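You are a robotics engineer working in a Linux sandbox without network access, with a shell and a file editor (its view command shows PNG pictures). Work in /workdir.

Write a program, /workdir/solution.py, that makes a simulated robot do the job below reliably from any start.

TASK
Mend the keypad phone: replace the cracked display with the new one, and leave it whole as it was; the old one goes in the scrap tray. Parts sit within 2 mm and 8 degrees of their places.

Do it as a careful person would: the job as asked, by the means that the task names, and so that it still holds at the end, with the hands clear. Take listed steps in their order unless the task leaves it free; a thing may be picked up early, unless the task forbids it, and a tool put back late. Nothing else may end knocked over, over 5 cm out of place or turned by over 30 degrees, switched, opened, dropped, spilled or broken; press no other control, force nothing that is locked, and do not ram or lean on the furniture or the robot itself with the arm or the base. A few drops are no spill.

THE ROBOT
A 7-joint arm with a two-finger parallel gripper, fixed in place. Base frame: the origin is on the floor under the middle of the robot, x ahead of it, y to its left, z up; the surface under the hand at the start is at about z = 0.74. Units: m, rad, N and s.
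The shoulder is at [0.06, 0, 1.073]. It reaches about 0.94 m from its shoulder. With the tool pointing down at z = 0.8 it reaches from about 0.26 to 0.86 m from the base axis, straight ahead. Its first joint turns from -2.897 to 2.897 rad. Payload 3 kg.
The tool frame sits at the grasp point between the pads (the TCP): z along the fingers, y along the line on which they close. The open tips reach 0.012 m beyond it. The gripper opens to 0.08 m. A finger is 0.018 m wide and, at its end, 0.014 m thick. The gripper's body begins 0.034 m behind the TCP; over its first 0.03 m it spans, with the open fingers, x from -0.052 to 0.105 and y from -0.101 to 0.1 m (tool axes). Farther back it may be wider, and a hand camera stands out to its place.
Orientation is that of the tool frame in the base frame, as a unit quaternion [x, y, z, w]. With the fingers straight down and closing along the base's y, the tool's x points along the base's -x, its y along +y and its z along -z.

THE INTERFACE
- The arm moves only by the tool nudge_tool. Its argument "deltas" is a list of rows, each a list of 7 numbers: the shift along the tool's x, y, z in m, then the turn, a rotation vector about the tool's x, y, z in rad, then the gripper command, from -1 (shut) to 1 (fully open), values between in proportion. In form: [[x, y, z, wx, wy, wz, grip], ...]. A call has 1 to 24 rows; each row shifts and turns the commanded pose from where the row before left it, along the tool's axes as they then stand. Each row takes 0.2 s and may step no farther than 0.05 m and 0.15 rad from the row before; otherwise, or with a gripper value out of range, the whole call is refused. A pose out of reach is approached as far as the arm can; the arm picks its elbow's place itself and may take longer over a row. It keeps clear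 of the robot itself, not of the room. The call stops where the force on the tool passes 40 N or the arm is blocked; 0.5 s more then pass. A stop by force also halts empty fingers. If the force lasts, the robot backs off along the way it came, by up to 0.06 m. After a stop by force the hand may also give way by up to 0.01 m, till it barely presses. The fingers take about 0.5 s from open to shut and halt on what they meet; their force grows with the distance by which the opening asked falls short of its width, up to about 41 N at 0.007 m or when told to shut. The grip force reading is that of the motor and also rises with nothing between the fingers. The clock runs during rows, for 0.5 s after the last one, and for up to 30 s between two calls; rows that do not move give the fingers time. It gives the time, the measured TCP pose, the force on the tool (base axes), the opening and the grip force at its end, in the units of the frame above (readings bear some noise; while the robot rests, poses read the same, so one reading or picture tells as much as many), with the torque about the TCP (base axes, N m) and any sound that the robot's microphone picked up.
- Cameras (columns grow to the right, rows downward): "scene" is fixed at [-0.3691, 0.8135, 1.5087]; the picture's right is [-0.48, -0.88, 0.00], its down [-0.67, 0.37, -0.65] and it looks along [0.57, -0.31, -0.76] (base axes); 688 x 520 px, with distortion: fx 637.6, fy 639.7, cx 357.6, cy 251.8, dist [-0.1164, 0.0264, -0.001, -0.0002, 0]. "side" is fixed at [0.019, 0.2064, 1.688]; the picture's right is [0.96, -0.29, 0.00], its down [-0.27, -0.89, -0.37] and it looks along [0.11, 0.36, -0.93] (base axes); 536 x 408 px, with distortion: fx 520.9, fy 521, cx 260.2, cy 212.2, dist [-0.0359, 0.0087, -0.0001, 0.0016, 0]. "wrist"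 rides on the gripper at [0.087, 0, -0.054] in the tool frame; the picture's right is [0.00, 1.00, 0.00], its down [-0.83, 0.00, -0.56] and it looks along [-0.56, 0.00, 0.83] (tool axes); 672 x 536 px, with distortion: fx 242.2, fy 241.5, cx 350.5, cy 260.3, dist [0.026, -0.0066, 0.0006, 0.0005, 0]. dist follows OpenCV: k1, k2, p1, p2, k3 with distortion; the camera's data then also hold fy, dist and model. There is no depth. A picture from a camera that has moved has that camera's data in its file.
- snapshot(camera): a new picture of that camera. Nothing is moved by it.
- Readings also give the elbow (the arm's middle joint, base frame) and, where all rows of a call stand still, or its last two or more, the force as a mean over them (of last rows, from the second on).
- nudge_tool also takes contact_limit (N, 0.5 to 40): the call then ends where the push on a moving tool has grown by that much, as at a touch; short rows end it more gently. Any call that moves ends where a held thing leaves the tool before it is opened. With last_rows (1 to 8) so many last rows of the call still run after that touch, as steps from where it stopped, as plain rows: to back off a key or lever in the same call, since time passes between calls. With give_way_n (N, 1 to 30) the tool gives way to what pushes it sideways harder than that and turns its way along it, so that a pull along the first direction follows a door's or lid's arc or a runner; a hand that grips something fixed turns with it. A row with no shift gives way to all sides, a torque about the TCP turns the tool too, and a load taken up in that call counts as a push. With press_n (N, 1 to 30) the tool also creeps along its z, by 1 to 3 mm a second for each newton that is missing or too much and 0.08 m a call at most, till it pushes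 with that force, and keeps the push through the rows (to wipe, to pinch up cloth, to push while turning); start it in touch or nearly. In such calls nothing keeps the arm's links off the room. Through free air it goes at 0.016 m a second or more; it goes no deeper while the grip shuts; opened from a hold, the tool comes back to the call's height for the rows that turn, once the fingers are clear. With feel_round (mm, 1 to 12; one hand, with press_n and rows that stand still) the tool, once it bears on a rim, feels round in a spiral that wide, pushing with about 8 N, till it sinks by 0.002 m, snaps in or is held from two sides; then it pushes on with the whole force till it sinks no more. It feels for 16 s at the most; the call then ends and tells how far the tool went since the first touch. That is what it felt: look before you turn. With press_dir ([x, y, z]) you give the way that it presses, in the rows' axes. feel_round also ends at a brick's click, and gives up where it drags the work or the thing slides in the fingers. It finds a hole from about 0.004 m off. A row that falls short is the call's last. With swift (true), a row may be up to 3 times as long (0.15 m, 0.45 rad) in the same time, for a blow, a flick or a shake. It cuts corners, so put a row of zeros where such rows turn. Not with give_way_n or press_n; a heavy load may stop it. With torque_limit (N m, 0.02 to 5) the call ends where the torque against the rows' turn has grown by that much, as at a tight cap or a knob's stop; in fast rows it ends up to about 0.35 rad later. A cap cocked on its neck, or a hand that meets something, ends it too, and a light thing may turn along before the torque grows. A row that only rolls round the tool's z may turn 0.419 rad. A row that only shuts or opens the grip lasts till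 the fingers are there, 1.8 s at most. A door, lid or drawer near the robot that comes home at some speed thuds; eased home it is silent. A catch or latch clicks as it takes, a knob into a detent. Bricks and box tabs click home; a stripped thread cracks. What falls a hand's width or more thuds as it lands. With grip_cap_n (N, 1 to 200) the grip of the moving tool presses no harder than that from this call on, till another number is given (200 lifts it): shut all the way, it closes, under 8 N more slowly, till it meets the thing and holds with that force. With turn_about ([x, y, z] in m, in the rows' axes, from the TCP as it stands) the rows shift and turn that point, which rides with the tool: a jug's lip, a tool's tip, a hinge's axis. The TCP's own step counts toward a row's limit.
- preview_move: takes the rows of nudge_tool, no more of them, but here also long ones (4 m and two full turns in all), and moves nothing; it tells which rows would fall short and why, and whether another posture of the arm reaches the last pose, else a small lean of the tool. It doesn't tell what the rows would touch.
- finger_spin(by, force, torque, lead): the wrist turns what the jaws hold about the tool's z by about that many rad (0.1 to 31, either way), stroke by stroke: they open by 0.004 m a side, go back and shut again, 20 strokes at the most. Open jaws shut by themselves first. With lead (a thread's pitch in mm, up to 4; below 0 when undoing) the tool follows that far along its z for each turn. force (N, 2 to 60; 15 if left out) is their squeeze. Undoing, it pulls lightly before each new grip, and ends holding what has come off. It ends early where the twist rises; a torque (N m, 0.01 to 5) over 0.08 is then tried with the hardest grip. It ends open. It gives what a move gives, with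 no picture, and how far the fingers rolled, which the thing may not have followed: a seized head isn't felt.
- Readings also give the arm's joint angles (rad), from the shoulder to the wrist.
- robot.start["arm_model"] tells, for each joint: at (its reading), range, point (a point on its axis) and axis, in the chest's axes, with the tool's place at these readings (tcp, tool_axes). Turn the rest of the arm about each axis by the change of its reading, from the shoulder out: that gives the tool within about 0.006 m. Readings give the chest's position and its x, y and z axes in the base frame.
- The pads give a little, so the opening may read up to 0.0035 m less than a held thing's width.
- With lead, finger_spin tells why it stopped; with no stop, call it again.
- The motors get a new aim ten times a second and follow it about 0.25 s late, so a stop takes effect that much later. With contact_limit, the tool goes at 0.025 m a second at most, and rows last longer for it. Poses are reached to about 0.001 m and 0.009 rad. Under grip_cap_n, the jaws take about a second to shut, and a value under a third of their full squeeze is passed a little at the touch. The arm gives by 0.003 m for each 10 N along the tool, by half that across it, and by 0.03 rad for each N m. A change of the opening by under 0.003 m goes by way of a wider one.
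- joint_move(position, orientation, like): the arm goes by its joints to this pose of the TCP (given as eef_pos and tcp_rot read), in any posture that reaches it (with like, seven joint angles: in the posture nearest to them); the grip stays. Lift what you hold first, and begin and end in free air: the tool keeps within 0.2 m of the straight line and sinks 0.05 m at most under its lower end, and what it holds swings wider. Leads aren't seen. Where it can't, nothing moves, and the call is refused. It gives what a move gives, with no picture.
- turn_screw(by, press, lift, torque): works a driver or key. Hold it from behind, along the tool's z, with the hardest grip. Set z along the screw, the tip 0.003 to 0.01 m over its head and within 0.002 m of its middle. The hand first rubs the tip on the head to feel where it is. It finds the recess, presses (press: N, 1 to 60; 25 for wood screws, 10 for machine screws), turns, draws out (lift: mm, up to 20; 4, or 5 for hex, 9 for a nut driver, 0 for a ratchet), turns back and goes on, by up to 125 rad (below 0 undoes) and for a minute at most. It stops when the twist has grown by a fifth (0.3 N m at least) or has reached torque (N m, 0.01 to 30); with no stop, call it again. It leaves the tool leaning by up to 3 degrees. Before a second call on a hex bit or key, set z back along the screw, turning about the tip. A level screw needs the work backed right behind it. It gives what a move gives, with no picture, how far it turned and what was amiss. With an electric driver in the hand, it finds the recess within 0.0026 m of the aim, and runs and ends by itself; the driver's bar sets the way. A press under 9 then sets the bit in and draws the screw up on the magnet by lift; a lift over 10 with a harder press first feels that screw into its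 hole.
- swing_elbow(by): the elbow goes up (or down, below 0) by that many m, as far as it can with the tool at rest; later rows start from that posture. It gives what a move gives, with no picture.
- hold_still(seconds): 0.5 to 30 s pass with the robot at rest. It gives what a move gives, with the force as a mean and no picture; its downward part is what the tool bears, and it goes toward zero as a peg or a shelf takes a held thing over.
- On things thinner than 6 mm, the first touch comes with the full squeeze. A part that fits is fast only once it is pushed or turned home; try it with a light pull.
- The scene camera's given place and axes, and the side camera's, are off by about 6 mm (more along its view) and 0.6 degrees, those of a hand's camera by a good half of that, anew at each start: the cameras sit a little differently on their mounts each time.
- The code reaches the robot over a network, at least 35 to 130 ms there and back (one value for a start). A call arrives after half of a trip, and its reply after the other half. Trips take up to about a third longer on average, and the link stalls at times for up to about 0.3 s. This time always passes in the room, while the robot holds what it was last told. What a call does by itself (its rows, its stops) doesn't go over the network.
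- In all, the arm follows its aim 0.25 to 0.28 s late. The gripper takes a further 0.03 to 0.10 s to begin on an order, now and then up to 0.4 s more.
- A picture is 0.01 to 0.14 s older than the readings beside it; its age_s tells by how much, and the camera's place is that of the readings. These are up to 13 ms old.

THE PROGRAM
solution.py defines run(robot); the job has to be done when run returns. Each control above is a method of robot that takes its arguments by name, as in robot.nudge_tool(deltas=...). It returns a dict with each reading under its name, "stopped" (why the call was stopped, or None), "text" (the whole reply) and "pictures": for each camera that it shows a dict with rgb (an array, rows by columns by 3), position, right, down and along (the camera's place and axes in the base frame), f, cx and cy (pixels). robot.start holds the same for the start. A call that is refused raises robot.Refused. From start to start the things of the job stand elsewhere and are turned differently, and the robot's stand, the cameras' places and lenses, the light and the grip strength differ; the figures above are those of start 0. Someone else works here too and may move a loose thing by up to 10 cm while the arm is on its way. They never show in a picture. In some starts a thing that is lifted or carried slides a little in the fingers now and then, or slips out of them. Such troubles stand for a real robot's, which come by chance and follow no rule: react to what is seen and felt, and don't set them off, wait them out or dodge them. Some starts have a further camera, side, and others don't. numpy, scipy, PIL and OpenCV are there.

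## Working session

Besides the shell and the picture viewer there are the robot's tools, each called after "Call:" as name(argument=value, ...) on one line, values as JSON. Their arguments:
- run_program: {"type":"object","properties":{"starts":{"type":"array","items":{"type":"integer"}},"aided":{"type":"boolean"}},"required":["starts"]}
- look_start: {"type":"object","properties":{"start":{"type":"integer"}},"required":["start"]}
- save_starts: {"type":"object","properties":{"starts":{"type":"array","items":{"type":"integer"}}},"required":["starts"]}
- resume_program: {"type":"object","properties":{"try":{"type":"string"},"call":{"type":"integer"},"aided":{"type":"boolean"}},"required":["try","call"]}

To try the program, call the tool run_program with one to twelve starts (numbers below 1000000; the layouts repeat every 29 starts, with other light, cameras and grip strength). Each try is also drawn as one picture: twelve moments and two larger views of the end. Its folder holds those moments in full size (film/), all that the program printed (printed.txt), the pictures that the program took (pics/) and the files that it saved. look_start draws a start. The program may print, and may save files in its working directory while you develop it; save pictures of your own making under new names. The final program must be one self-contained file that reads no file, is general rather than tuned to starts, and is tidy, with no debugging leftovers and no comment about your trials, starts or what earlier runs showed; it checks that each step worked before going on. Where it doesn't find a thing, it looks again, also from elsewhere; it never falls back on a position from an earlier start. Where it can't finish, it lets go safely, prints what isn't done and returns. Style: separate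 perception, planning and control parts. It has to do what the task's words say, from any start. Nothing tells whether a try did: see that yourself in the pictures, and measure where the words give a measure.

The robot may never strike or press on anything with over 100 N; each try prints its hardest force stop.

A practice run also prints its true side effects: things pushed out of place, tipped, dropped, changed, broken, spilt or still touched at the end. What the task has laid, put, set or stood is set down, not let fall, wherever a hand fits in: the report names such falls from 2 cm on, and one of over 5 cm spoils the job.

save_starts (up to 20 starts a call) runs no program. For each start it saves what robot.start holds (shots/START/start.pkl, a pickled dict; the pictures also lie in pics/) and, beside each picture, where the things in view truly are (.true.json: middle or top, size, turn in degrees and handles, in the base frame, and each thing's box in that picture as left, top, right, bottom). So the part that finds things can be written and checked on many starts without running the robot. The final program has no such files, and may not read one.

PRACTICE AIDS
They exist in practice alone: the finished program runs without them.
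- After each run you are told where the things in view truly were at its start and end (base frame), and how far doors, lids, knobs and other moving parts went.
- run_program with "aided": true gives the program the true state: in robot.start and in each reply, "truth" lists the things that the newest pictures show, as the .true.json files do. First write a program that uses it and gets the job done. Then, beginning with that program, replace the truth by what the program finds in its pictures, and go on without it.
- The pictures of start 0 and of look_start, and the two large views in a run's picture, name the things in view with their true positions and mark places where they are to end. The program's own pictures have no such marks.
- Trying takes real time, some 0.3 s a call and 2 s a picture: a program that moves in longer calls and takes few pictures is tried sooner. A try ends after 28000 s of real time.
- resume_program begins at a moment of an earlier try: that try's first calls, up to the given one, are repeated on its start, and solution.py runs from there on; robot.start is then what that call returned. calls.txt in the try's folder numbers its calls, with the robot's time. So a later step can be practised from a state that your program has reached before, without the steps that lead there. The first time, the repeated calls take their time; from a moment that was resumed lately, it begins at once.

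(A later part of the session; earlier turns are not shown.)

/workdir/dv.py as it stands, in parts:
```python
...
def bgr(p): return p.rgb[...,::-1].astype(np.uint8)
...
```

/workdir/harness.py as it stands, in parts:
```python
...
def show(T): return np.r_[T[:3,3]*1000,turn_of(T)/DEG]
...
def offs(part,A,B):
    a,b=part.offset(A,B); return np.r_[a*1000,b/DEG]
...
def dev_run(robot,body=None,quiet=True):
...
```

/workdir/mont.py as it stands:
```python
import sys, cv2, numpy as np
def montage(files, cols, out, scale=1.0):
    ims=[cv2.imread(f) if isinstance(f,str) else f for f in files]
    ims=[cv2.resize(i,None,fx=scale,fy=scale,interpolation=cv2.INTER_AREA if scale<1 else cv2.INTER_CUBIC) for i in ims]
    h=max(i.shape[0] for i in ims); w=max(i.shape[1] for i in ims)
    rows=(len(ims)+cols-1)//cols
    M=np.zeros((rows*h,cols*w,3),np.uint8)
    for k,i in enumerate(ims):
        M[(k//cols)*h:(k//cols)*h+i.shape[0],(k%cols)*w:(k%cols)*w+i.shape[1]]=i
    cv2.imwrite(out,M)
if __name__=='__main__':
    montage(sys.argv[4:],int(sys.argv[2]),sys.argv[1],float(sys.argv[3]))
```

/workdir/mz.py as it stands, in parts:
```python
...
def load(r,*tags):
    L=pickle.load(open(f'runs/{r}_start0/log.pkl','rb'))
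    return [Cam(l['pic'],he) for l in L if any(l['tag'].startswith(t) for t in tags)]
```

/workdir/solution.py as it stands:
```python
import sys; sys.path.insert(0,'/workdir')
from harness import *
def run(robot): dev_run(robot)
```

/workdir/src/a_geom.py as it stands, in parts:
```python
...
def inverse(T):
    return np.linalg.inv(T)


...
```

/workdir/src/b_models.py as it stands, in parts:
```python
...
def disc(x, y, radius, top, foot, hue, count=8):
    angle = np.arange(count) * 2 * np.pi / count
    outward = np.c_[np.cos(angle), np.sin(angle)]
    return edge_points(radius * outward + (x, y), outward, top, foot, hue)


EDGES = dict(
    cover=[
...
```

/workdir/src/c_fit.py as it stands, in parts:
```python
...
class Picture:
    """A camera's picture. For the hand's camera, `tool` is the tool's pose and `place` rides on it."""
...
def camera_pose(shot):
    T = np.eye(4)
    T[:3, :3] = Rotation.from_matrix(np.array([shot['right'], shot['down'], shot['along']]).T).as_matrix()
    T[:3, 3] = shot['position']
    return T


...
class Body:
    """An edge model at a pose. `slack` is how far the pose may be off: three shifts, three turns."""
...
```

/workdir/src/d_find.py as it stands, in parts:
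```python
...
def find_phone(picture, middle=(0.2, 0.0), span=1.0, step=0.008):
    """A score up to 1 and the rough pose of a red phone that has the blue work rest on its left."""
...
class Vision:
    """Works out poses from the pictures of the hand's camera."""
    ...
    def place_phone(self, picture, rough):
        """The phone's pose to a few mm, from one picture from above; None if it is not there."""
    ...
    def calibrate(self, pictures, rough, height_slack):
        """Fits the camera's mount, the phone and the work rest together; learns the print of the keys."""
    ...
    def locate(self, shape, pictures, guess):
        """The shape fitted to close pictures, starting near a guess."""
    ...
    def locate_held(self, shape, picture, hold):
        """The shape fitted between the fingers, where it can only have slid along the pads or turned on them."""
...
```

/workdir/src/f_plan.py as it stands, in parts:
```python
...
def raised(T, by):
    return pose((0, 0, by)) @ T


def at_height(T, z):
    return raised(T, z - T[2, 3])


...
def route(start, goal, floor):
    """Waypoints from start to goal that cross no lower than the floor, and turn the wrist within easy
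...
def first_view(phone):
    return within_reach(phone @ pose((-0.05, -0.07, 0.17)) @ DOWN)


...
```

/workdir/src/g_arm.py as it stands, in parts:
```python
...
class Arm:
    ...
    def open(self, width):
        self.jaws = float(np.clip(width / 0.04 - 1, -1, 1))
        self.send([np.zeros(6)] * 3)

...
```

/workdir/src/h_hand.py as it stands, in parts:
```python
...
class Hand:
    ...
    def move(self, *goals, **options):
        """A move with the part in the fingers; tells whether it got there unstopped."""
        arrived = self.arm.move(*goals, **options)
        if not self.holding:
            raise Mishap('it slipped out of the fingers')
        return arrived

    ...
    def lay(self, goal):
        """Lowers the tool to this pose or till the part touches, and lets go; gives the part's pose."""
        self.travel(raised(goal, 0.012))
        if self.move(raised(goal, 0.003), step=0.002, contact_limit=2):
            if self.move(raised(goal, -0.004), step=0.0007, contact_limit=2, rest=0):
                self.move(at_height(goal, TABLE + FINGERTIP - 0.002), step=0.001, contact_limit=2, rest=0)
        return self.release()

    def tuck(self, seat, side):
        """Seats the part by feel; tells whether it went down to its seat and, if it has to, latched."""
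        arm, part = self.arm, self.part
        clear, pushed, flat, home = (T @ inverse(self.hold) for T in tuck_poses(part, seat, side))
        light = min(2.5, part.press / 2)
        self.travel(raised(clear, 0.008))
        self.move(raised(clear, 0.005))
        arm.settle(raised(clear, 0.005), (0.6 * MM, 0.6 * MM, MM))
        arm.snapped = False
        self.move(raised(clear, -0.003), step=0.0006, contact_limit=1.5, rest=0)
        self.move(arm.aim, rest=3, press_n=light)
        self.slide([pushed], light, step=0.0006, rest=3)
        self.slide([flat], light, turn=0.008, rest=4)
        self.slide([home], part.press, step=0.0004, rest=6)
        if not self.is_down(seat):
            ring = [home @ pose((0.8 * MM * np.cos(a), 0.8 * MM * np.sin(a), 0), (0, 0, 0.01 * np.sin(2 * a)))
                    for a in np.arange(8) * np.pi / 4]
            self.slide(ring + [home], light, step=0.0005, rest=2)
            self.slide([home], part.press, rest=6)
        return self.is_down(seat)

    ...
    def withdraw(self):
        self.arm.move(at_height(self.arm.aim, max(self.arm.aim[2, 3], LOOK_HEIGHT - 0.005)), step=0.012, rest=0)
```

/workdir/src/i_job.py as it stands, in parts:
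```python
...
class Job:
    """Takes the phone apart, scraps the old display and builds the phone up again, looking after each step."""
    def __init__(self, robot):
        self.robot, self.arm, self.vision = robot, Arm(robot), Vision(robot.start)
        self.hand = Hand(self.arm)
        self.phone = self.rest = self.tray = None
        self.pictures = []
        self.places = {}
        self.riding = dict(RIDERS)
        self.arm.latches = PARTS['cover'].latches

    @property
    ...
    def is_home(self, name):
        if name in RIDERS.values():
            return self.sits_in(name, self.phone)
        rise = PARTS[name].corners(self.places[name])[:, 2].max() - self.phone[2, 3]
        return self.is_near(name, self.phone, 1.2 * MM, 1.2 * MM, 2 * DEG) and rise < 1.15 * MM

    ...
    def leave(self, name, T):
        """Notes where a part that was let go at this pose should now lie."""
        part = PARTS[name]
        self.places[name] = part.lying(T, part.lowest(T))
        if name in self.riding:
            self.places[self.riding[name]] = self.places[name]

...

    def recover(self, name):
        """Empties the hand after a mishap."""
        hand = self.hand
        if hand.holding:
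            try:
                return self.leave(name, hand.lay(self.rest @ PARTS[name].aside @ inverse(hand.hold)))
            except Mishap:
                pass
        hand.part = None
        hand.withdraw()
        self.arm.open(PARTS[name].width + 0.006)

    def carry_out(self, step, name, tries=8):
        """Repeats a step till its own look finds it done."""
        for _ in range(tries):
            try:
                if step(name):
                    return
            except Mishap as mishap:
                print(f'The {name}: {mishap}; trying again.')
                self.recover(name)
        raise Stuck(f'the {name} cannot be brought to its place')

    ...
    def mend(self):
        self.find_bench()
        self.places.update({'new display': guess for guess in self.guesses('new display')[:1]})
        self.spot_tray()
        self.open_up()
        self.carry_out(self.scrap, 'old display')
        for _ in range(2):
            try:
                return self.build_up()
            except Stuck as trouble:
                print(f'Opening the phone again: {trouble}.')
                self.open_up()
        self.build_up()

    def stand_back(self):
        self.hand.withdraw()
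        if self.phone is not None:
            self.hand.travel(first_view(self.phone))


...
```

```bash
cd /workdir; cp -r src old/src_ctx4; python - <<'E'
import re
p='src/i_job.py'; s=open(p).read()
old=s[s.index('    def recover(self, name):'):s.index('    def carry_out(')]
new='''    def recover(self, name):
        """Empties the hand after a mishap."""
        T = self.hand.put_down(self.rest @ PARTS[name].aside)
        if T is not None:
            self.leave(name, T)

'''
s=s.replace(old,new)
s=s.replace("""        self.carry_out(self.scrap, 'old display')
""","""        self.carry_out(self.scrap, 'old display')
        self.scrapped = True
""")
s=s.replace("""        self.riding = dict(RIDERS)
""","""        self.riding = dict(RIDERS)
        self.scrapped = False
""")
old=s[s.index('    def stand_back(self):'):]
new='''    def undone(self):
        """What is left to do, going by where the parts were last seen."""
        left = [] if self.scrapped else ['scrap the old display']
        left += [f'fit the {name}' for name in PARTS
                 if name != 'old display' and not (name in self.places and self.is_home(name))]
        return left + (['latch the phone'] if self.arm.latches < PARTS['cover'].latches else [])

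    def stand_back(self):
        """Puts down what is still held and takes the hand clear of the bench."""
        if self.phone is not None:
            if self.hand.part is not None:
                self.hand.put_down(self.rest @ self.hand.part.aside)
            self.hand.withdraw()
            self.arm.move(*route(self.arm.aim, first_view(self.phone), LOOK_HEIGHT))


def run(robot):
    job = Job(robot)
    try:
        job.mend()
        print('The phone is mended.')
    except (Stuck, Mishap, robot.Refused) as trouble:
        print(f'Giving up: {trouble}. Not done: {", ".join(job.undone())}.')
    job.stand_back()
'''
s=s.replace(old,new)
open(p,'w').write(s)
p='src/h_hand.py'; s=open(p).read()
s=s.replace('''    def tuck(self, seat, side):''','''    def put_down(self, spot):
        """Empties the hand at this spot or else where it is; gives the part's pose if it was still held."""
        for goal in (spot, None):
            if self.holding:
                try:
                    return self.lay(raised(self.arm.aim, -0.012) if goal is None else goal @ inverse(self.hold))
                except Mishap:
                    continue
        self.part = None
        self.withdraw()
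        return None

    def tuck(self, seat, side):''')
open(p,'w').write(s)
E
cat > build.sh <<'E'
#!/bin/bash
cd /workdir
{ cat head.txt; cat src/[a-z]_*.py; } > solution.py
python -m py_compile solution.py && wc -l solution.py
E
cat > stub.sh <<'E'
#!/bin/bash
cd /workdir
printf "import sys\nsys.path.insert(0,'/workdir')\nfrom harness import *\ndef run(robot): dev_run(robot)\n" > solution.py
E
cat > head.txt <<'E'
"""Replaces the cracked display of a keypad phone.

The cover, the keypad and the display frame are laid on the work rest, the old display goes into the
scrap tray, and the phone is built up again round the new one. Every part is found with the hand's
camera before it is taken, seated by feel, and looked at again before the next step begins.
"""
E
chmod +x build.sh stub.sh; ./build.sh; grep -n "'board'\|board=\|disc(" solution.py
```

```text
1307 solution.py
102:def disc(x, y, radius, top, foot, hue, count=8):
135:    board=[disc(x, y, 2.25, 0.2, 0.2, BRIGHT) for y in (-23, -31, -39, -47) for x in (-12.5, 0, 12.5)]
136:    + [disc(x, -11.5, 2, 0.2, 0.2, BRIGHT) for x in (-14, 0, 14)],
```

```bash
cd /workdir; python - <<'E'
p='src/b_models.py'; s=open(p).read()
a=s.index('def disc('); b=s.index('EDGES = dict(')
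s=s[:a]+s[b:]
a=s.index('    board=[disc'); b=s.index('    rest=[')
s=s[:a]+s[b:]
open(p,'w').write(s)
p='src/i_job.py'; s=open(p).read()
s=s.replace('''        if T is not None:
            self.leave(name, T)

''','''        if T is not None:
            self.leave(name, T)
        self.arm.open(PARTS[name].width + 0.006)

''')
open(p,'w').write(s)
E
./build.sh; cat > unused.py <<'E'
import ast,re,collections
s=open('/workdir/solution.py').read(); t=ast.parse(s)
names=set()
for n in ast.walk(t):
    if isinstance(n,(ast.FunctionDef,ast.ClassDef)): names.add(n.name)
    if isinstance(n,ast.Name) and isinstance(n.ctx,ast.Store): names.add(n.id)
    if isinstance(n,ast.Attribute) and isinstance(n.ctx,ast.Store): names.add(n.attr)
    if isinstance(n,ast.arg): names.add(n.arg)
print([n for n in names if len(re.findall(r'\b'+n+r'\b',s))<2])
print('long lines',[i+1 for i,l in enumerate(s.split('\n')) if len(l)>120])
E
python unused.py
```

```text
1300 solution.py
['run']
long lines [682]
```

Call:
run_program(starts=[30,34,43,44])

```text
start 30: the program ran to its end; ended at 451 s after 288 calls; force stops 0; side effects: none; picture: runs/024_start30/film.png
truly, at the start (base frame, m): new display middle [0.32, -0.545, 0.755], turned -98.0 degrees; keypad middle [0.422, -0.42, 0.774], turned -90.0 degrees; menu rocker middle [0.438, -0.42, 0.777], turned -90.0 degrees; front cover middle [0.45, -0.42, 0.774], turned -90.0 degrees; cracked display middle [0.471, -0.42, 0.772], turned -90.0 degrees; scrap top [0.505, -0.575, 0.744], turned -90.0 degrees; display rest middle [0.32, -0.545, 0.746], turned -101.0 degrees
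truly, at the end (base frame, m): new display middle [0.471, -0.42, 0.772], turned -90.0 degrees; keypad middle [0.422, -0.42, 0.774], turned -90.0 degrees; menu rocker middle [0.438, -0.42, 0.777], turned -90.0 degrees; display frame middle [0.475, -0.42, 0.773], turned -90.0 degrees; front cover middle [0.45, -0.42, 0.774], turned -90.0 degrees; cracked display middle [0.505, -0.576, 0.746], turned -90.0 degrees; scrap top [0.505, -0.575, 0.744], turned -90.0 degrees; work rest middle [0.435, -0.265, 0.75], turned -90.0 degrees; display rest middle [0.32, -0.545, 0.746], turned -101.0 degrees; scrap tray middle [0.505, -0.575, 0.751], turned -90.0 degrees; thumb nut middle [0.379, -0.107, 0.752], turned 90.0 degrees; thumb nut middle [0.432, -0.107, 0.752], turned 90.0 degrees; thumb nut middle [0.484, -0.107, 0.752], turned 90.0 degrees; keypad phone leaflet middle [0.7, -0.433, 0.873], turned -90.0 degrees; thumb nut middle [0.537, -0.107, 0.752], turned 90.0 degrees; nylon washer middle [0.397, -0.062, 0.755], turned -90.0 degrees
The phone is mended.

start 34: the program ran to its end; ended at 520 s after 319 calls; force stops 0; side effects: none; picture: runs/024_start34/film.png
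truly, at the start (base frame, m): new display middle [0.702, 0.386, 0.755], turned 19.0 degrees; keypad middle [0.57, 0.422, 0.774], turned 0.0 degrees; menu rocker middle [0.57, 0.438, 0.777], turned 0.0 degrees; display frame middle [0.57, 0.474, 0.773], turned 0.0 degrees; front cover middle [0.57, 0.45, 0.774], turned 0.0 degrees; cracked display middle [0.57, 0.471, 0.772], turned 0.0 degrees; scrap top [0.725, 0.505, 0.744], turned 0.0 degrees; thumb nut middle [0.257, 0.379, 0.752], turned 180.0 degrees; thumb nut middle [0.257, 0.431, 0.752], turned 180.0 degrees; nylon washer middle [0.212, 0.397, 0.755], turned 0.0 degrees; thumb nut middle [0.257, 0.484, 0.752], turned 180.0 degrees; nylon washer middle [0.212, 0.463, 0.755], turned 0.0 degrees; nylon washer middle [0.212, 0.331, 0.755], turned 0.0 degrees; work rest middle [0.415, 0.435, 0.75], turned 0.0 degrees; fittings board middle [0.2, 0.43, 0.746], turned 0.0 degrees; thumb nut middle [0.257, 0.537, 0.752], turned 180.0 degrees
truly, at the end (base frame, m): new display middle [0.57, 0.47, 0.772], turned 0.0 degrees; keypad middle [0.57, 0.422, 0.774], turned 0.0 degrees; menu rocker middle [0.57, 0.437, 0.777], turned 0.0 degrees; display frame middle [0.57, 0.474, 0.773], turned -1.0 degrees; front cover middle [0.57, 0.45, 0.774], turned 0.0 degrees; cracked display middle [0.719, 0.5, 0.746], turned 127.0 degrees; scrap top [0.725, 0.505, 0.744], turned 0.0 degrees; work rest middle [0.415, 0.435, 0.75], turned 0.0 degrees; display rest middle [0.702, 0.386, 0.746], turned 16.0 degrees; scrap tray middle [0.725, 0.505, 0.751], turned 0.0 degrees; thumb nut middle [0.257, 0.379, 0.752], turned 180.0 degrees; thumb nut middle [0.257, 0.431, 0.752], turned 180.0 degrees; keypad phone leaflet middle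 [0.559, 0.695, 0.873], turned 1.0 degrees; thumb nut middle [0.257, 0.484, 0.752], turned 180.0 degrees; nylon washer middle [0.212, 0.397, 0.755], turned 0.0 degrees; thumb nut middle [0.257, 0.537, 0.752], turned 180.0 degrees
The phone is mended.

start 43: the program ran to its end; ended at 1482 s after 735 calls; force stops 4, the hardest at 40 N; side effects: none; picture: runs/024_start43/film.png
truly, at the start (base frame, m): new display middle [0.547, 0.318, 0.755], turned 13.0 degrees; keypad middle [0.47, 0.422, 0.774], turned 0.0 degrees; menu rocker middle [0.47, 0.438, 0.777], turned 0.0 degrees; display frame middle [0.47, 0.474, 0.773], turned 0.0 degrees; front cover middle [0.47, 0.45, 0.774], turned 0.0 degrees; cracked display middle [0.47, 0.471, 0.772], turned 0.0 degrees; scrap top [0.586, 0.495, 0.744], turned 122.0 degrees; display rest middle [0.547, 0.318, 0.746], turned 10.0 degrees; scrap tray middle [0.586, 0.495, 0.751], turned 122.0 degrees; work rest middle [0.315, 0.435, 0.75], turned 0.0 degrees
truly, at the end (base frame, m): new display middle [0.47, 0.47, 0.772], turned 0.0 degrees; ear speaker middle [0.47, 0.499, 0.774], turned -1.0 degrees; keypad middle [0.275, 0.528, 0.757], turned 0.0 degrees; menu rocker middle [0.276, 0.543, 0.765], turned -113.0 degrees; display frame middle [0.47, 0.474, 0.773], turned 0.0 degrees; front cover middle [0.35, 0.49, 0.757], turned 0.0 degrees; cracked display middle [0.592, 0.512, 0.746], turned 1.0 degrees; scrap top [0.587, 0.499, 0.744], turned 122.0 degrees; work rest middle [0.315, 0.435, 0.75], turned 0.0 degrees; display rest middle [0.547, 0.318, 0.746], turned 10.0 degrees; scrap tray middle [0.587, 0.499, 0.751], turned 122.0 degrees; thumb nut middle [0.157, 0.379, 0.752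], turned 180.0 degrees; thumb nut middle [0.157, 0.432, 0.752], turned 180.0 degrees; keypad phone leaflet middle [0.466, 0.703, 0.873], turned 0.0 degrees; thumb nut middle [0.157, 0.484, 0.752], turned 180.0 degrees; thumb nut middle [0.157, 0.537, 0.752], turned 180.0 degrees
The rocker: the fingers did not close on its sides; trying again.
The rocker: the arm did not get to where it was sent; trying again.
The rocker: the fingers did not close on its sides; trying again.
The rocker: the arm did not get to where it was sent; trying again.
The rocker: the fingers did not close on its sides; trying again.
The rocker: the arm did not get to where it was sent; trying again.
Opening the phone again: the rocker cannot be brought to its place.
The rocker: something is in the way of the fingers; trying again.
The rocker: the fingers did not close on its sides; trying again.
Giving up: the rocker is not to be seen. Not done: fit the cover, fit the keypad, fit the rocker, latch the phone.

start 44: the program ran to its end; ended at 477 s after 293 calls; force stops 0; side effects: none; picture: runs/024_start44/film.png
truly, at the start (base frame, m): new display middle [0.664, 0.417, 0.755], turned -28.0 degrees; keypad middle [0.47, 0.472, 0.774], turned 0.0 degrees; menu rocker middle [0.47, 0.488, 0.777], turned 0.0 degrees; display frame middle [0.47, 0.525, 0.773], turned 0.0 degrees; front cover middle [0.47, 0.5, 0.774], turned 0.0 degrees; cracked display middle [0.47, 0.521, 0.772], turned 0.0 degrees; scrap top [0.625, 0.555, 0.744], turned 0.0 degrees; thumb nut middle [0.157, 0.429, 0.752], turned 180.0 degrees; nylon washer middle [0.112, 0.381, 0.755], turned 0.0 degrees; nylon washer middle [0.112, 0.447, 0.755], turned 0.0 degrees; thumb nut middle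 [0.157, 0.482, 0.752], turned 180.0 degrees; work rest middle [0.315, 0.485, 0.75], turned 0.0 degrees; fittings board middle [0.1, 0.48, 0.746], turned 0.0 degrees; thumb nut middle [0.157, 0.534, 0.752], turned 180.0 degrees; nylon washer middle [0.112, 0.513, 0.755], turned 0.0 degrees; corner block middle [0.052, 0.446, 0.753], turned 90.0 degrees
truly, at the end (base frame, m): new display middle [0.47, 0.521, 0.772], turned 0.0 degrees; keypad middle [0.47, 0.472, 0.774], turned 0.0 degrees; menu rocker middle [0.471, 0.488, 0.777], turned 0.0 degrees; display frame middle [0.47, 0.525, 0.773], turned 0.0 degrees; front cover middle [0.47, 0.5, 0.774], turned 0.0 degrees; cracked display middle [0.621, 0.553, 0.746], turned 0.0 degrees; scrap top [0.625, 0.555, 0.744], turned 0.0 degrees; work rest middle [0.315, 0.485, 0.75], turned 0.0 degrees; scrap tray middle [0.625, 0.555, 0.751], turned 0.0 degrees; display rest middle [0.664, 0.417, 0.746], turned -31.0 degrees; thumb nut middle [0.157, 0.429, 0.752], turned 180.0 degrees; thumb nut middle [0.157, 0.482, 0.752], turned 180.0 degrees; keypad phone leaflet middle [0.501, 0.738, 0.873], turned 3.0 degrees; thumb nut middle [0.157, 0.534, 0.752], turned 180.0 degrees; thumb nut middle [0.157, 0.587, 0.752], turned 180.0 degrees; nylon washer middle [0.112, 0.447, 0.755], turned 0.0 degrees
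The phone is mended.
```

View /workdir/runs/024_start43/film.png

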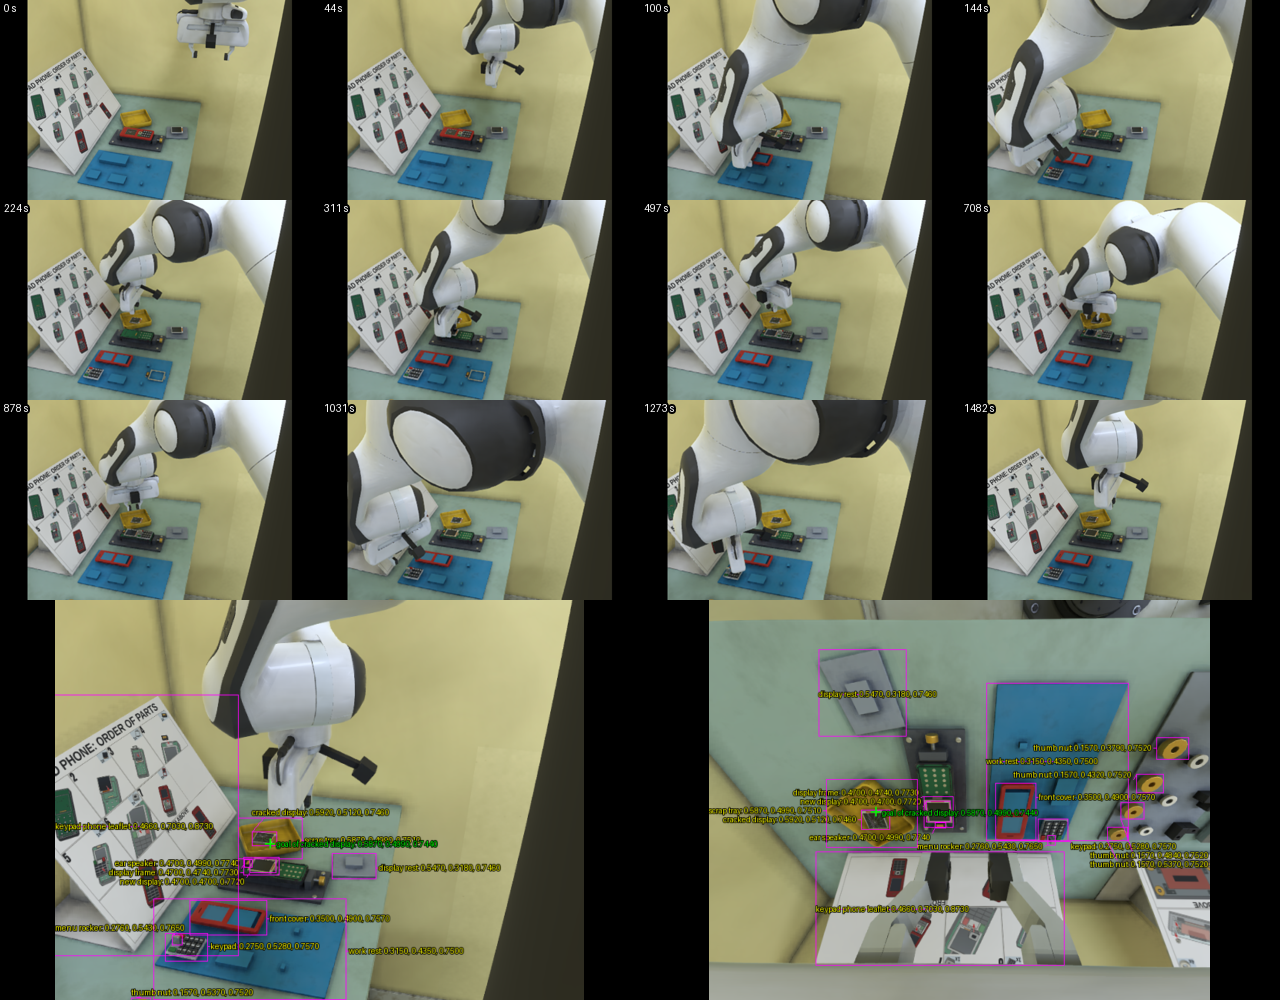

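```bash
cd /workdir; ./stub.sh; ls runs/024_start43 runs/024_start43/pics | head -30; sed -n 1,3p runs/024_start43/calls.txt | cut -c1-300; sed -n 50,130p runs/024_start43/calls.txt | cut -c1-160
```

```text
runs/024_start43:
calls.txt
film
film.png
pics
printed.txt
solution.py

runs/024_start43/pics:
000_scene.json
000_scene.png
000_side.json
000_side.png
000_wrist.json
000_wrist.png
003_wrist.json
003_wrist.png
006_wrist.json
006_wrist.png
008_wrist.json
008_wrist.png
010_wrist.json
010_wrist.png
013_wrist.json
013_wrist.png
015_wrist.json
015_wrist.png
018_wrist.json
018_wrist.png
020_wrist.json
1 8.2 s nudge_tool
2 8.4 s snapshot
3 14.1 s nudge_tool
50 101.8 s nudge_tool
51 103.2 s nudge_tool
52 104.7 s nudge_tool
53 106.7 s nudge_tool
54 106.8 s snapshot
55 109.7 s nudge_tool
56 109.8 s snapshot
57 112.7 s nudge_tool
58 112.8 s snapshot
59 115.7 s nudge_tool
60 115.8 s snapshot
61 117.9 s nudge_tool
62 119.9 s nudge_tool
63 121.5 s nudge_tool
64 123.4 s nudge_tool
65 125.3 s nudge_tool
66 127.1 s nudge_tool
67 128.5 s nudge_tool
68 130.6 s nudge_tool
69 132.0 s nudge_tool
70 132.1 s snapshot
71 135.0 s nudge_tool
72 136.8 s nudge_tool
73 138.9 s nudge_tool
74 140.3 s nudge_tool
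75 141.7 s nudge_tool
76 143.8 s nudge_tool
77 143.9 s snapshot
78 146.8 s nudge_tool
79 146.9 s snapshot
80 149.9 s nudge_tool
81 150.0 s snapshot
82 152.8 s nudge_tool
83 152.9 s snapshot
84 154.3 s nudge_tool
85 156.3 s nudge_tool
86 158.1 s nudge_tool
87 159.1 s nudge_tool
88 160.2 s nudge_tool
89 161.2 s nudge_tool
90 162.4 s nudge_tool
91 164.4 s nudge_tool
92 166.1 s nudge_tool
93 167.9 s nudge_tool
94 169.3 s nudge_tool
95 171.3 s nudge_tool
96 172.7 s nudge_tool
97 172.8 s snapshot
98 175.9 s nudge_tool
99 177.8 s nudge_tool
100 179.7 s nudge_tool
101 181.1 s nudge_tool
102 182.8 s nudge_tool
103 184.8 s nudge_tool
104 184.9 s snapshot
105 187.7 s nudge_tool
106 187.9 s snapshot
107 191.3 s nudge_tool
108 191.4 s snapshot
109 193.1 s nudge_tool
110 193.4 s snapshot
111 196.3 s nudge_tool
112 196.4 s snapshot
113 197.7 s nudge_tool
114 199.7 s nudge_tool
115 201.3 s nudge_tool
116 202.4 s nudge_tool
117 204.7 s nudge_tool
118 206.1 s nudge_tool
119 208.1 s nudge_tool
120 209.6 s nudge_tool
121 211.7 s nudge_tool
122 213.1 s nudge_tool
123 213.2 s snapshot
124 215.3 s nudge_tool
125 215.4 s snapshot
126 217.2 s nudge_tool
127 219.0 s nudge_tool
128 221.3 s nudge_tool
129 222.8 s nudge_tool
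130 224.4 s nudge_tool
```

```bash
cd /workdir; ls runs/024_start43/pics/*wrist.png | sed 's/.*\///; s/_wrist.png//' | tr '\n' ' '; python - <<'E'
import cv2,glob,numpy as np
fs=sorted(glob.glob('runs/024_start43/pics/*wrist.png'))
print(len(fs))
sel=fs[48:72]
ims=[]
for f in sel:
    im=cv2.imread(f)[150:400,220:480]
    cv2.putText(im,f.split('/')[-1][:3],(2,14),0,0.5,(0,255,255),1); ims.append(im)
cv2.imwrite('v/a.png',np.vstack([np.hstack(ims[i:i+6]) for i in range(0,24,6)]))
E
```

```text
000 003 006 008 010 013 015 018 020 023 025 027 039 041 060 069 071 074 076 088 097 099 101 104 120 128 130 133 135 137 150 152 160 162 164 166 169 182 184 198 200 220 222 236 238 240 242 253 255 268 270 272 274 277 279 295 297 310 312 314 316 328 330 332 334 336 339 341 343 345 347 349 352 355 357 359 361 363 369 371 373 375 377 380 382 384 386 388 390 393 395 397 400 402 404 406 409 442 444 446 448 450 453 455 458 460 462 464 466 468 470 472 474 477 482 484 526 529 531 533 535 537 539 541 543 546 548 550 552 554 556 558 560 566 568 570 572 588 595 597 600 602 604 606 608 610 612 614 616 618 620 622 625 627 629 631 633 635 637 639 642 644 646 653 655 657 659 661 663 665 668 670 672 674 676 678 680 682 684 686 688 691 693 695 697 699 740 742 745 747 749 751 753 756 758 760 762 764 766 768 770 772 774 778 780 783 785 787 789 792 794 211
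```

View /workdir/v/a.png

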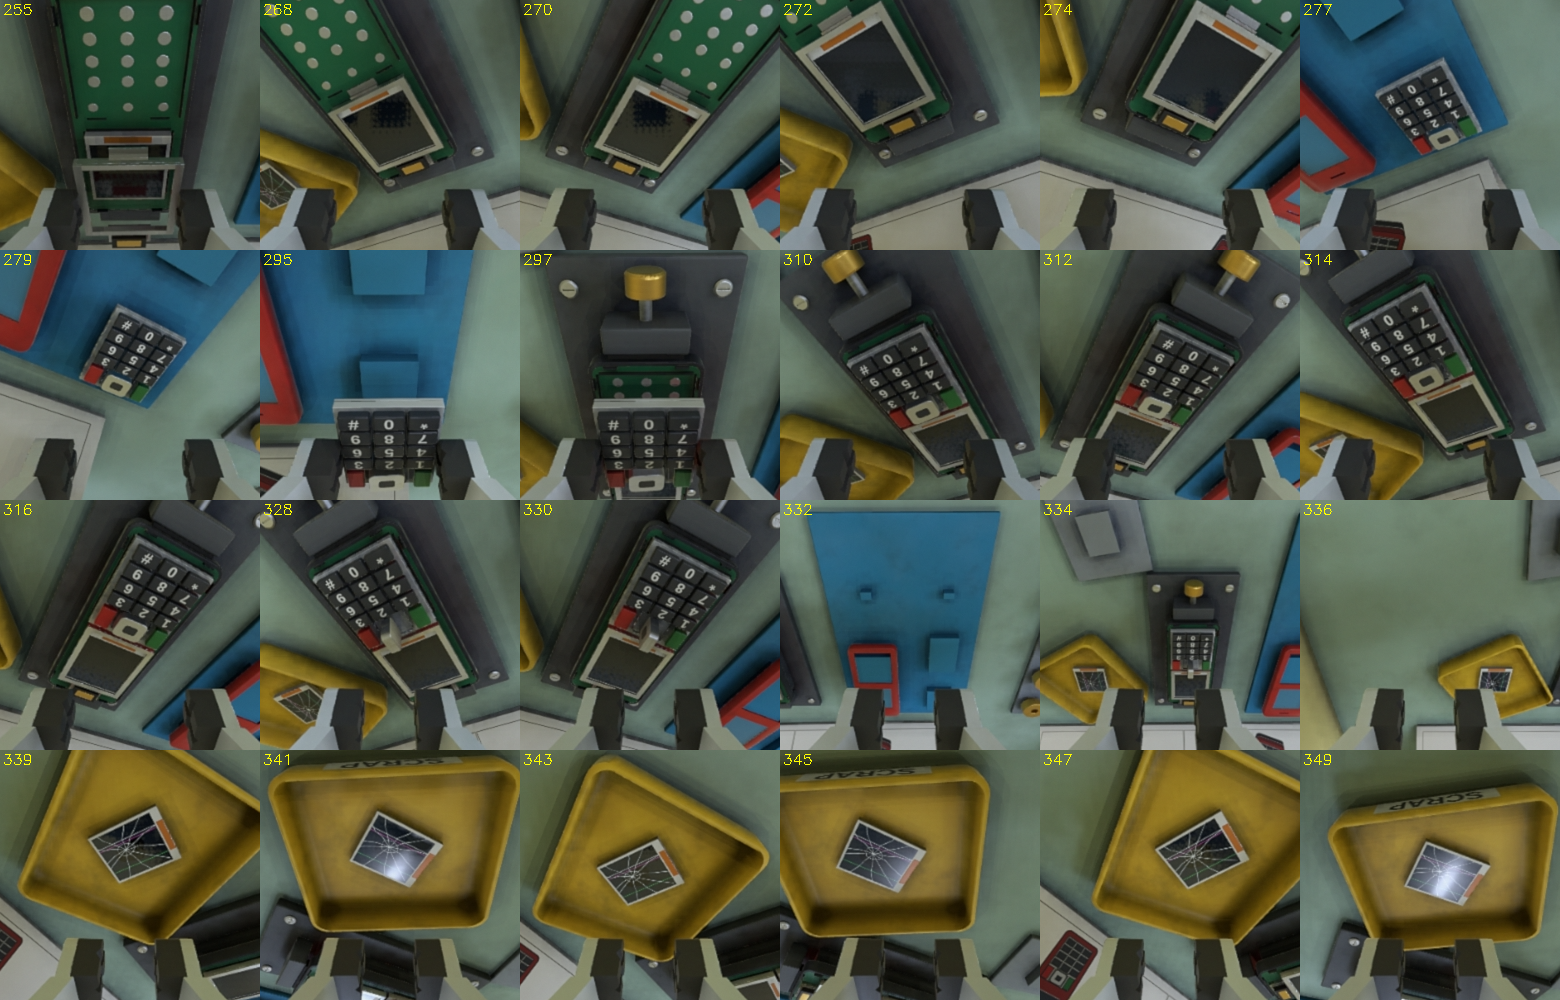

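```bash
cd /workdir; cat runs/024_start43/pics/314_wrist.json; cat dv.py; grep -h "locate rocker vs phone\|locate speaker vs phone" runs/02[0-3]*/dev.txt runs/02[01]*/printed.txt 2>/dev/null | sort | uniq | cut -c1-90
```

```text
{"position": [0.4342, 0.3736, 0.8749], "right": [-0.8783, 0.4781, -0.0026], "down": [0.3948, 0.7285, 0.5598], "along": [0.2695, 0.4906, -0.8287], "f": 242.2, "cx": 350.5, "cy": 260.3, "fy": 241.5, "dist": [0.026, -0.0066, 0.0006, 0.0005, 0], "model": "radial", "age_s": 0.037}from harness import *
from mont import montage
import re
def logs(run):
    d=f'/workdir/runs/{run}'; s=int(d.split('start')[1])
    L=pickle.load(open(d+'/log.pkl','rb')); st=pickle.load(open(d+'/state.pkl','rb'))
    S=pickle.load(open(f'/workdir/shots/{s%29}/start.pkl','rb'))
    V=Vision(S); V.mount.given=st['given']; V.mount.pose=st['mount'].copy(); V.shapes['keypad']=st['shapes']['keypad']
    P=[]
    for l in L:
        l['pic']['rgb']=cv2.imdecode(l['pic']['rgb'],-1); p=V.picture(l['cam'],l['pic'],l['state']); p.tag=l['tag']; p.n=l['n']; p.truth=l['truth']; P.append(p)
    return V,P,st
def draw(pic,bodies,scale=4,pad=15,size=None):
    U=[b.outline(pic) for b in bodies]; uv=np.vstack([u[1] for u in U])
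    if not len(uv): return np.zeros((10,10,3),np.uint8)
    lo=np.maximum(uv.min(0)-pad,0).astype(int); hi=(uv.max(0)+pad).astype(int)
    im=pic.rgb[lo[1]:hi[1],lo[0]:hi[0],::-1].astype(np.uint8)
    if size: scale=size/max(im.shape[:2])
    im=cv2.resize(im,None,fx=scale,fy=scale,interpolation=cv2.INTER_CUBIC)
    for b,(pts,uv,n,rows) in zip(bodies,U):
        if not len(rows): continue
        o,s=find_edges(pic,uv,n,b.edges[rows,6:],2)
        for p,oo,ss in zip(uv,o,s):
            q=((p-lo+0.5)*scale-0.5)*16
            cv2.circle(im,(int(q[0]),int(q[1])),20,(0,255,0) if abs(oo)<0.8 and ss>2.9 else (255,0,255),-1,cv2.LINE_AA,4)
    return im
def bgr(p): return p.rgb[...,::-1].astype(np.uint8)
def tune(name,sets,reach=2.5):
    for si,E in enumerate(EDGES[name]):
        b=Body(E,np.eye(4),np.zeros(6)); rec=[]
        for T,pics in sets:
            b.pose=T
            for p in pics:
                pts,uv,n,rows=b.outline(p)
                if not len(rows): continue
                o,s=find_edges(p,uv,n,E[rows,6:],reach)
                out=np.c_[E[rows,4:6],np.zeros(len(rows))]
                jd=np.sum((p.project(apply(T,pts+out*MM))-uv)*n,1); jz=np.sum((p.project(apply(T,pts+[0,0,MM]))-uv)*n,1)
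                front=(pts[:,2]!=E[rows,2])
                rec.append(np.c_[E[rows,4:6],o,s,jd,jz,front])
        rec=np.vstack(rec)
        sides=dict(N=(0,1),S=(0,-1),E=(1,0),W=(-1,0)) if np.all(np.abs(E[:,4]*E[:,5])<1e-9) else dict(O=None)
        for k,nv in sides.items():
            r=rec if nv is None else rec[(rec[:,0]==nv[0])&(rec[:,1]==nv[1])]
            if not len(r): continue
            A=np.c_[r[:,4],r[:,5]*(1-r[:,6]),r[:,5]*r[:,6]]; x=np.zeros(3); w0=np.clip((r[:,3]-2)/6,0,1)
            for sc in (2,1,.6,.4,.4,.4):
                w=w0/(1+((r[:,2]-A@x)/sc)**2)**2; x=np.linalg.solve(A.T@(A*w[:,None])+np.eye(3)*1,A.T@(w*r[:,2]))
            e=np.abs(r[:,2]-A@x); f=r[:,6]>0; g=(e<.5)&(w0>.15)
            print(name,si,k,'d,top,foot',x,'n back/front',(~f).sum(),f.sum(),'inl %.2f %.2f'%(g[~f].sum()/max(1,(~f).sum()),g[f].sum()/max(1,f.sum())),'str %.0f %.0f'%(np.median(r[~f,3]) if (~f).any() else 0,np.median(r[f,3]) if f.any() else 0))
   locate rocker vs phone [ 0.01 -0.85  0.34 -0.12 -0.2   0.24] m 1.00 s 1.00  
   locate rocker vs phone [ 0.02  0.28 -0.09  0.62  0.12  0.05] m 1.00 s 1.00  
   locate rocker vs phone [ 0.11 -0.1  -0.27  1.42 -0.26  1.45] m 0.97 s 1.00  
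   locate rocker vs phone [ 0.12  0.43  0.01  0.72 -0.08 -0.1 ] m 0.92 s 1.00  
   locate rocker vs phone [ 0.15  0.02 -0.12  1.6   0.08  0.32] m 1.00 s 1.00  
   locate rocker vs phone [ 0.18  0.09 -0.38  2.12  0.02  0.05] m 1.00 s 1.00  
   locate rocker vs phone [ 0.31 -0.41 -0.32  1.46 -0.11  0.03] m 1.00 s 1.00  
   locate rocker vs phone [ 0.32 -0.27  0.25  1.39 -0.03 -0.14] m 0.99 s 1.00  
   locate rocker vs phone [ 0.32 -0.48  0.26  1.41 -0.16 -0.01] m 1.00 s 1.00  
   locate rocker vs phone [ 0.34  0.5   0.09  2.   -0.    0.54] m 1.00 s 1.00  
   locate rocker vs phone [ 0.34 -0.51 -0.15  1.42  0.42 -0.01] m 0.99 s 1.00  
   locate rocker vs phone [ 0.39 -0.54 -0.11  0.05 -0.41 -0.16] m 0.99 s 1.00  
   locate rocker vs phone [ 0.41 -0.29 -0.18  2.3   0.06  0.03] m 1.00 s 1.00  
   locate rocker vs phone [ 0.44  0.31 -0.37  1.87  0.37 -0.61] m 1.00 s 1.00  
   locate rocker vs phone [ 0.45 -0.13 -0.37  1.1  -0.06 -0.11] m 1.00 s 1.00  
   locate rocker vs phone [ 0.47  0.53 -0.04  1.54 -0.19 -0.2 ] m 0.99 s 1.00  
   locate rocker vs phone [ 0.5   0.2  -0.    0.96 -0.23  0.66] m 1.00 s 1.00  
   locate rocker vs phone [ 0.55 -0.04  0.15  1.28 -0.32 -0.07] m 1.00 s 1.00  
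   locate rocker vs phone [ 0.55 -0.32 -0.07  1.53 -0.18 -0.03] m 1.00 s 1.00  
   locate rocker vs phone [ 0.69 -0.06 -0.17  0.78 -0.16  0.23] m 1.00 s 1.00  
   locate rocker vs phone [ 0.86 -0.32  0.03 -0.38 -0.67  0.5 ] m 0.92 s 1.00  
   locate rocker vs phone [-0.07 -0.24 -0.18  1.64  0.01  0.31] m 1.00 s 1.00  
   locate rocker vs phone [-0.07 -0.28 -0.05  0.25  0.08  0.49] m 1.00 s 1.00  
   locate rocker vs phone [-0.28 -0.28  0.37  1.04 -0.   -0.13] m 1.00 s 1.00  
   locate rocker vs phone [-2.78 -0.51  1.09  0.65  2.    1.82] m 0.95 s 1.00  
   locate speaker vs phone [ 0.02 -0.06  0.09 -0.29 -0.19 -0.05] m 1.00 s 1.00  
   locate speaker vs phone [ 0.11  0.13 -0.09  2.51  0.17 -0.77] m 1.00 s 1.00  
   locate speaker vs phone [ 0.12  0.09  0.01  1.15 -0.26  0.59] m 1.00 s 1.00  
   locate speaker vs phone [ 0.12  0.27 -0.31 -0.31  0.07 -0.14] m 1.00 s 1.00  
   locate speaker vs phone [ 0.12 -0.08  0.46  0.24 -0.22  0.37] m 1.00 s 1.00  
   locate speaker vs phone [ 0.12 -0.2   0.28 -0.23  0.14  0.02] m 1.00 s 1.00  
   locate speaker vs phone [ 0.15 -0.15  0.38  0.72  0.13 -0.16] m 1.00 s 1.00  
   locate speaker vs phone [ 0.16  0.09  0.15  0.94  0.06 -0.34] m 1.00 s 1.00  
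   locate speaker vs phone [ 0.16 -0.08  0.31  2.38  0.14 -0.19] m 1.00 s 1.00  
   locate speaker vs phone [ 0.36  0.21  0.18  0.97  0.05 -0.15] m 1.00 s 1.00  
   locate speaker vs phone [ 0.37  0.34 -0.12 -0.    0.02  0.3 ] m 1.00 s 1.00  
   locate speaker vs phone [-0.04  0.25 -0.05 -0.06 -0.19 -0.  ] m 1.00 s 1.00  
   locate speaker vs phone [-0.04 -0.02 -0.   -0.27 -0.13  0.05] m 1.00 s 1.00  
   locate speaker vs phone [-0.05 -0.    0.54 -0.06 -0.32  0.66] m 1.00 s 1.00  
   locate speaker vs phone [-0.07 -0.21  0.31  0.16 -0.11  0.24] m 1.00 s 1.00  
   locate speaker vs phone [-0.09  0.08  0.07 -0.1   0.08  0.22] m 1.00 s 1.00  
   locate speaker vs phone [-0.21 -0.02  0.17  0.68 -0.35  0.42] m 1.00 s 1.00  
   locate speaker vs phone [-0.24 -0.1  -0.02  0.8  -0.22 -0.26] m 1.00 s 1.00  
   locate speaker vs phone [-1.44  0.79 -0.23  0.21  2.05 -2.33] m 1.00 s 1.00  
```

```bash
cd /workdir; cat > replay.py <<'E'
from dv import *
import json
def shot(f):
    s=json.load(open(f[:-4]+'.json')); s['rgb']=cv2.imread(f)[...,::-1].copy(); return s
def replay(run):
    d=f'/workdir/runs/{run}/pics'; s=int(run.split('start')[1])
    fs=sorted(glob.glob(d+'/*wrist.png'))
    S=pickle.load(open(f'/workdir/shots/{s%29}/start.pkl','rb'))
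    S=dict(S,pictures={'wrist':shot(fs[0])})
    V=Vision(S); P={}
    for f in fs[1:]:
        sh=shot(f); tool=camera_pose(sh)@inverse(V.mount.given)
        P[int(os.path.basename(f)[:3])]=Picture(sh,tool,V.mount,0.046)
    L=list(P.values())
    for p in L[:11]: p.opening=0.08
    rough=find_phone(L[0])[1]; rough=V.place_phone(L[0],rough)
    ph,rest=V.calibrate(L[:11],at_height(rough,0.77),0)
    return V,P,ph,rest
E
python - <<'E'
from replay import *
V,P,ph,rest=replay('024_start43')
print(show(ph),show(inverse(V.mount.given)@V.mount.pose))
for sh,ns in (('keypad',(310,312)),('keypad',(314,316)),('rocker',(310,312)),('rocker',(314,316))):
    b=V.locate(sh,[P[n] for n in ns],ph); print(sh,offs(PARTS[sh],ph,b.pose),b.match)
ims=[cv2.resize(bgr(P[n])[260:350,310:410],None,fx=5,fy=5,interpolation=cv2.INTER_CUBIC) for n in (314,316,328,330)]
cv2.imwrite('v/a.png',np.vstack([np.hstack(ims[:2]),np.hstack(ims[2:])]))
E
```

```text
[469.46 450.21 770.     0.     0.    -0.04] [ 1.82 -0.81  1.58  0.28 -0.48 -0.13]
keypad [ 0.23 -0.62  0.51 -0.07 -0.05  0.08] 0.9372549019607843
keypad [ 0.27 -0.45  0.46  0.16  0.05  0.12] 0.907843137254902
rocker [ 1.57 -1.58  0.94 -0.07 -2.98 -0.64] 0.9782608695652174
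rocker [ 1.59 -1.07  0.96  1.23 -2.62 -0.53] 0.967391304347826
```

View /workdir/v/a.png

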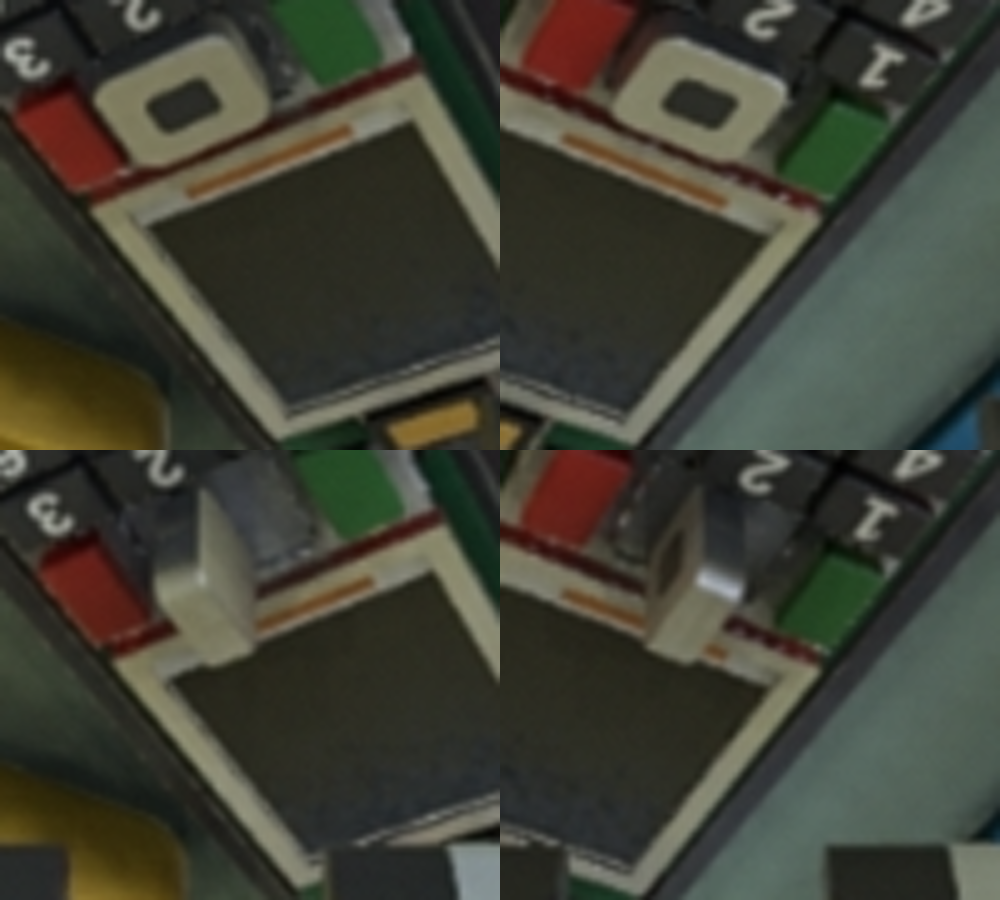

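```bash
cd /workdir; python - <<'E'
from replay import *
V,P,ph,rest=replay('024_start43')
spot=rest@PARTS['keypad'].aside
k=V.locate('keypad',[P[277],P[279]],spot); r=V.locate('rocker',[P[277],P[279]],k.pose); print('before',offs(PARTS['rocker'],k.pose,r.pose),r.match)
for n in (71,295,297):
    if n not in P: continue
    p=P[n]; p.opening=0.039
    k=V.locate_held('keypad',p,inverse(PARTS['keypad'].grip))
    b=Body(V.shapes['rocker'],k.pose,(0.002,0.002,0.0002,0.01,0.01,0.05)); fit([b],[p],(3,2,2))
    print(n,k.match,offs(PARTS['keypad'],p.tool@inverse(PARTS['keypad'].grip),k.pose),offs(PARTS['rocker'],k.pose,b.pose),b.match)
ims=[cv2.resize(bgr(P[n])[320:410,300:400],None,fx=5,fy=5,interpolation=cv2.INTER_CUBIC) for n in (69,295,297)]
cv2.imwrite('v/a.png',np.hstack(ims))
E
sed -n 270,302p runs/024_start43/calls.txt | tr '\n' ';'
```

```text
before [ 0.23 -0.09 -0.13  1.75  0.1   0.13] 1.0
71 0.0 [ 0.  -1.5 -0.   0.  -0.   0. ] [ 0.  0. -0.  0. -0.  0.] 0.0
295 0.0 [-0.  -1.5  0.  -0.   0.  -0. ] [-0. -0. -0. -0.  0. -0.] 0.0
297 0.0 [ 0.  -1.5 -0.   0.   0.  -0. ] [ 0.  0.  0.  0.  0. -0.] 0.0
270 437.8 s snapshot;271 440.6 s nudge_tool;272 440.7 s snapshot;273 443.6 s nudge_tool;274 443.7 s snapshot;275 446.6 s nudge_tool;276 446.7 s snapshot;277 449.0 s nudge_tool;278 451.0 s nudge_tool;279 452.6 s nudge_tool;280 454.8 s nudge_tool;281 456.2 s nudge_tool;282 458.4 s nudge_tool;283 459.9 s nudge_tool;284 460.9 s nudge_tool;285 462.1 s nudge_tool;286 464.1 s nudge_tool;287 464.2 s snapshot;288 467.1 s nudge_tool;289 467.2 s snapshot;290 469.9 s nudge_tool;291 470.0 s snapshot;292 472.0 s nudge_tool;293 472.1 s snapshot;294 474.2 s nudge_tool;295 474.3 s snapshot;296 496.7 s nudge_tool;297 496.8 s snapshot;298 499.6 s nudge_tool;299 499.7 s snapshot;300 503.0 s nudge_tool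;301 503.1 s snapshot;302 506.0 s nudge_tool;
```

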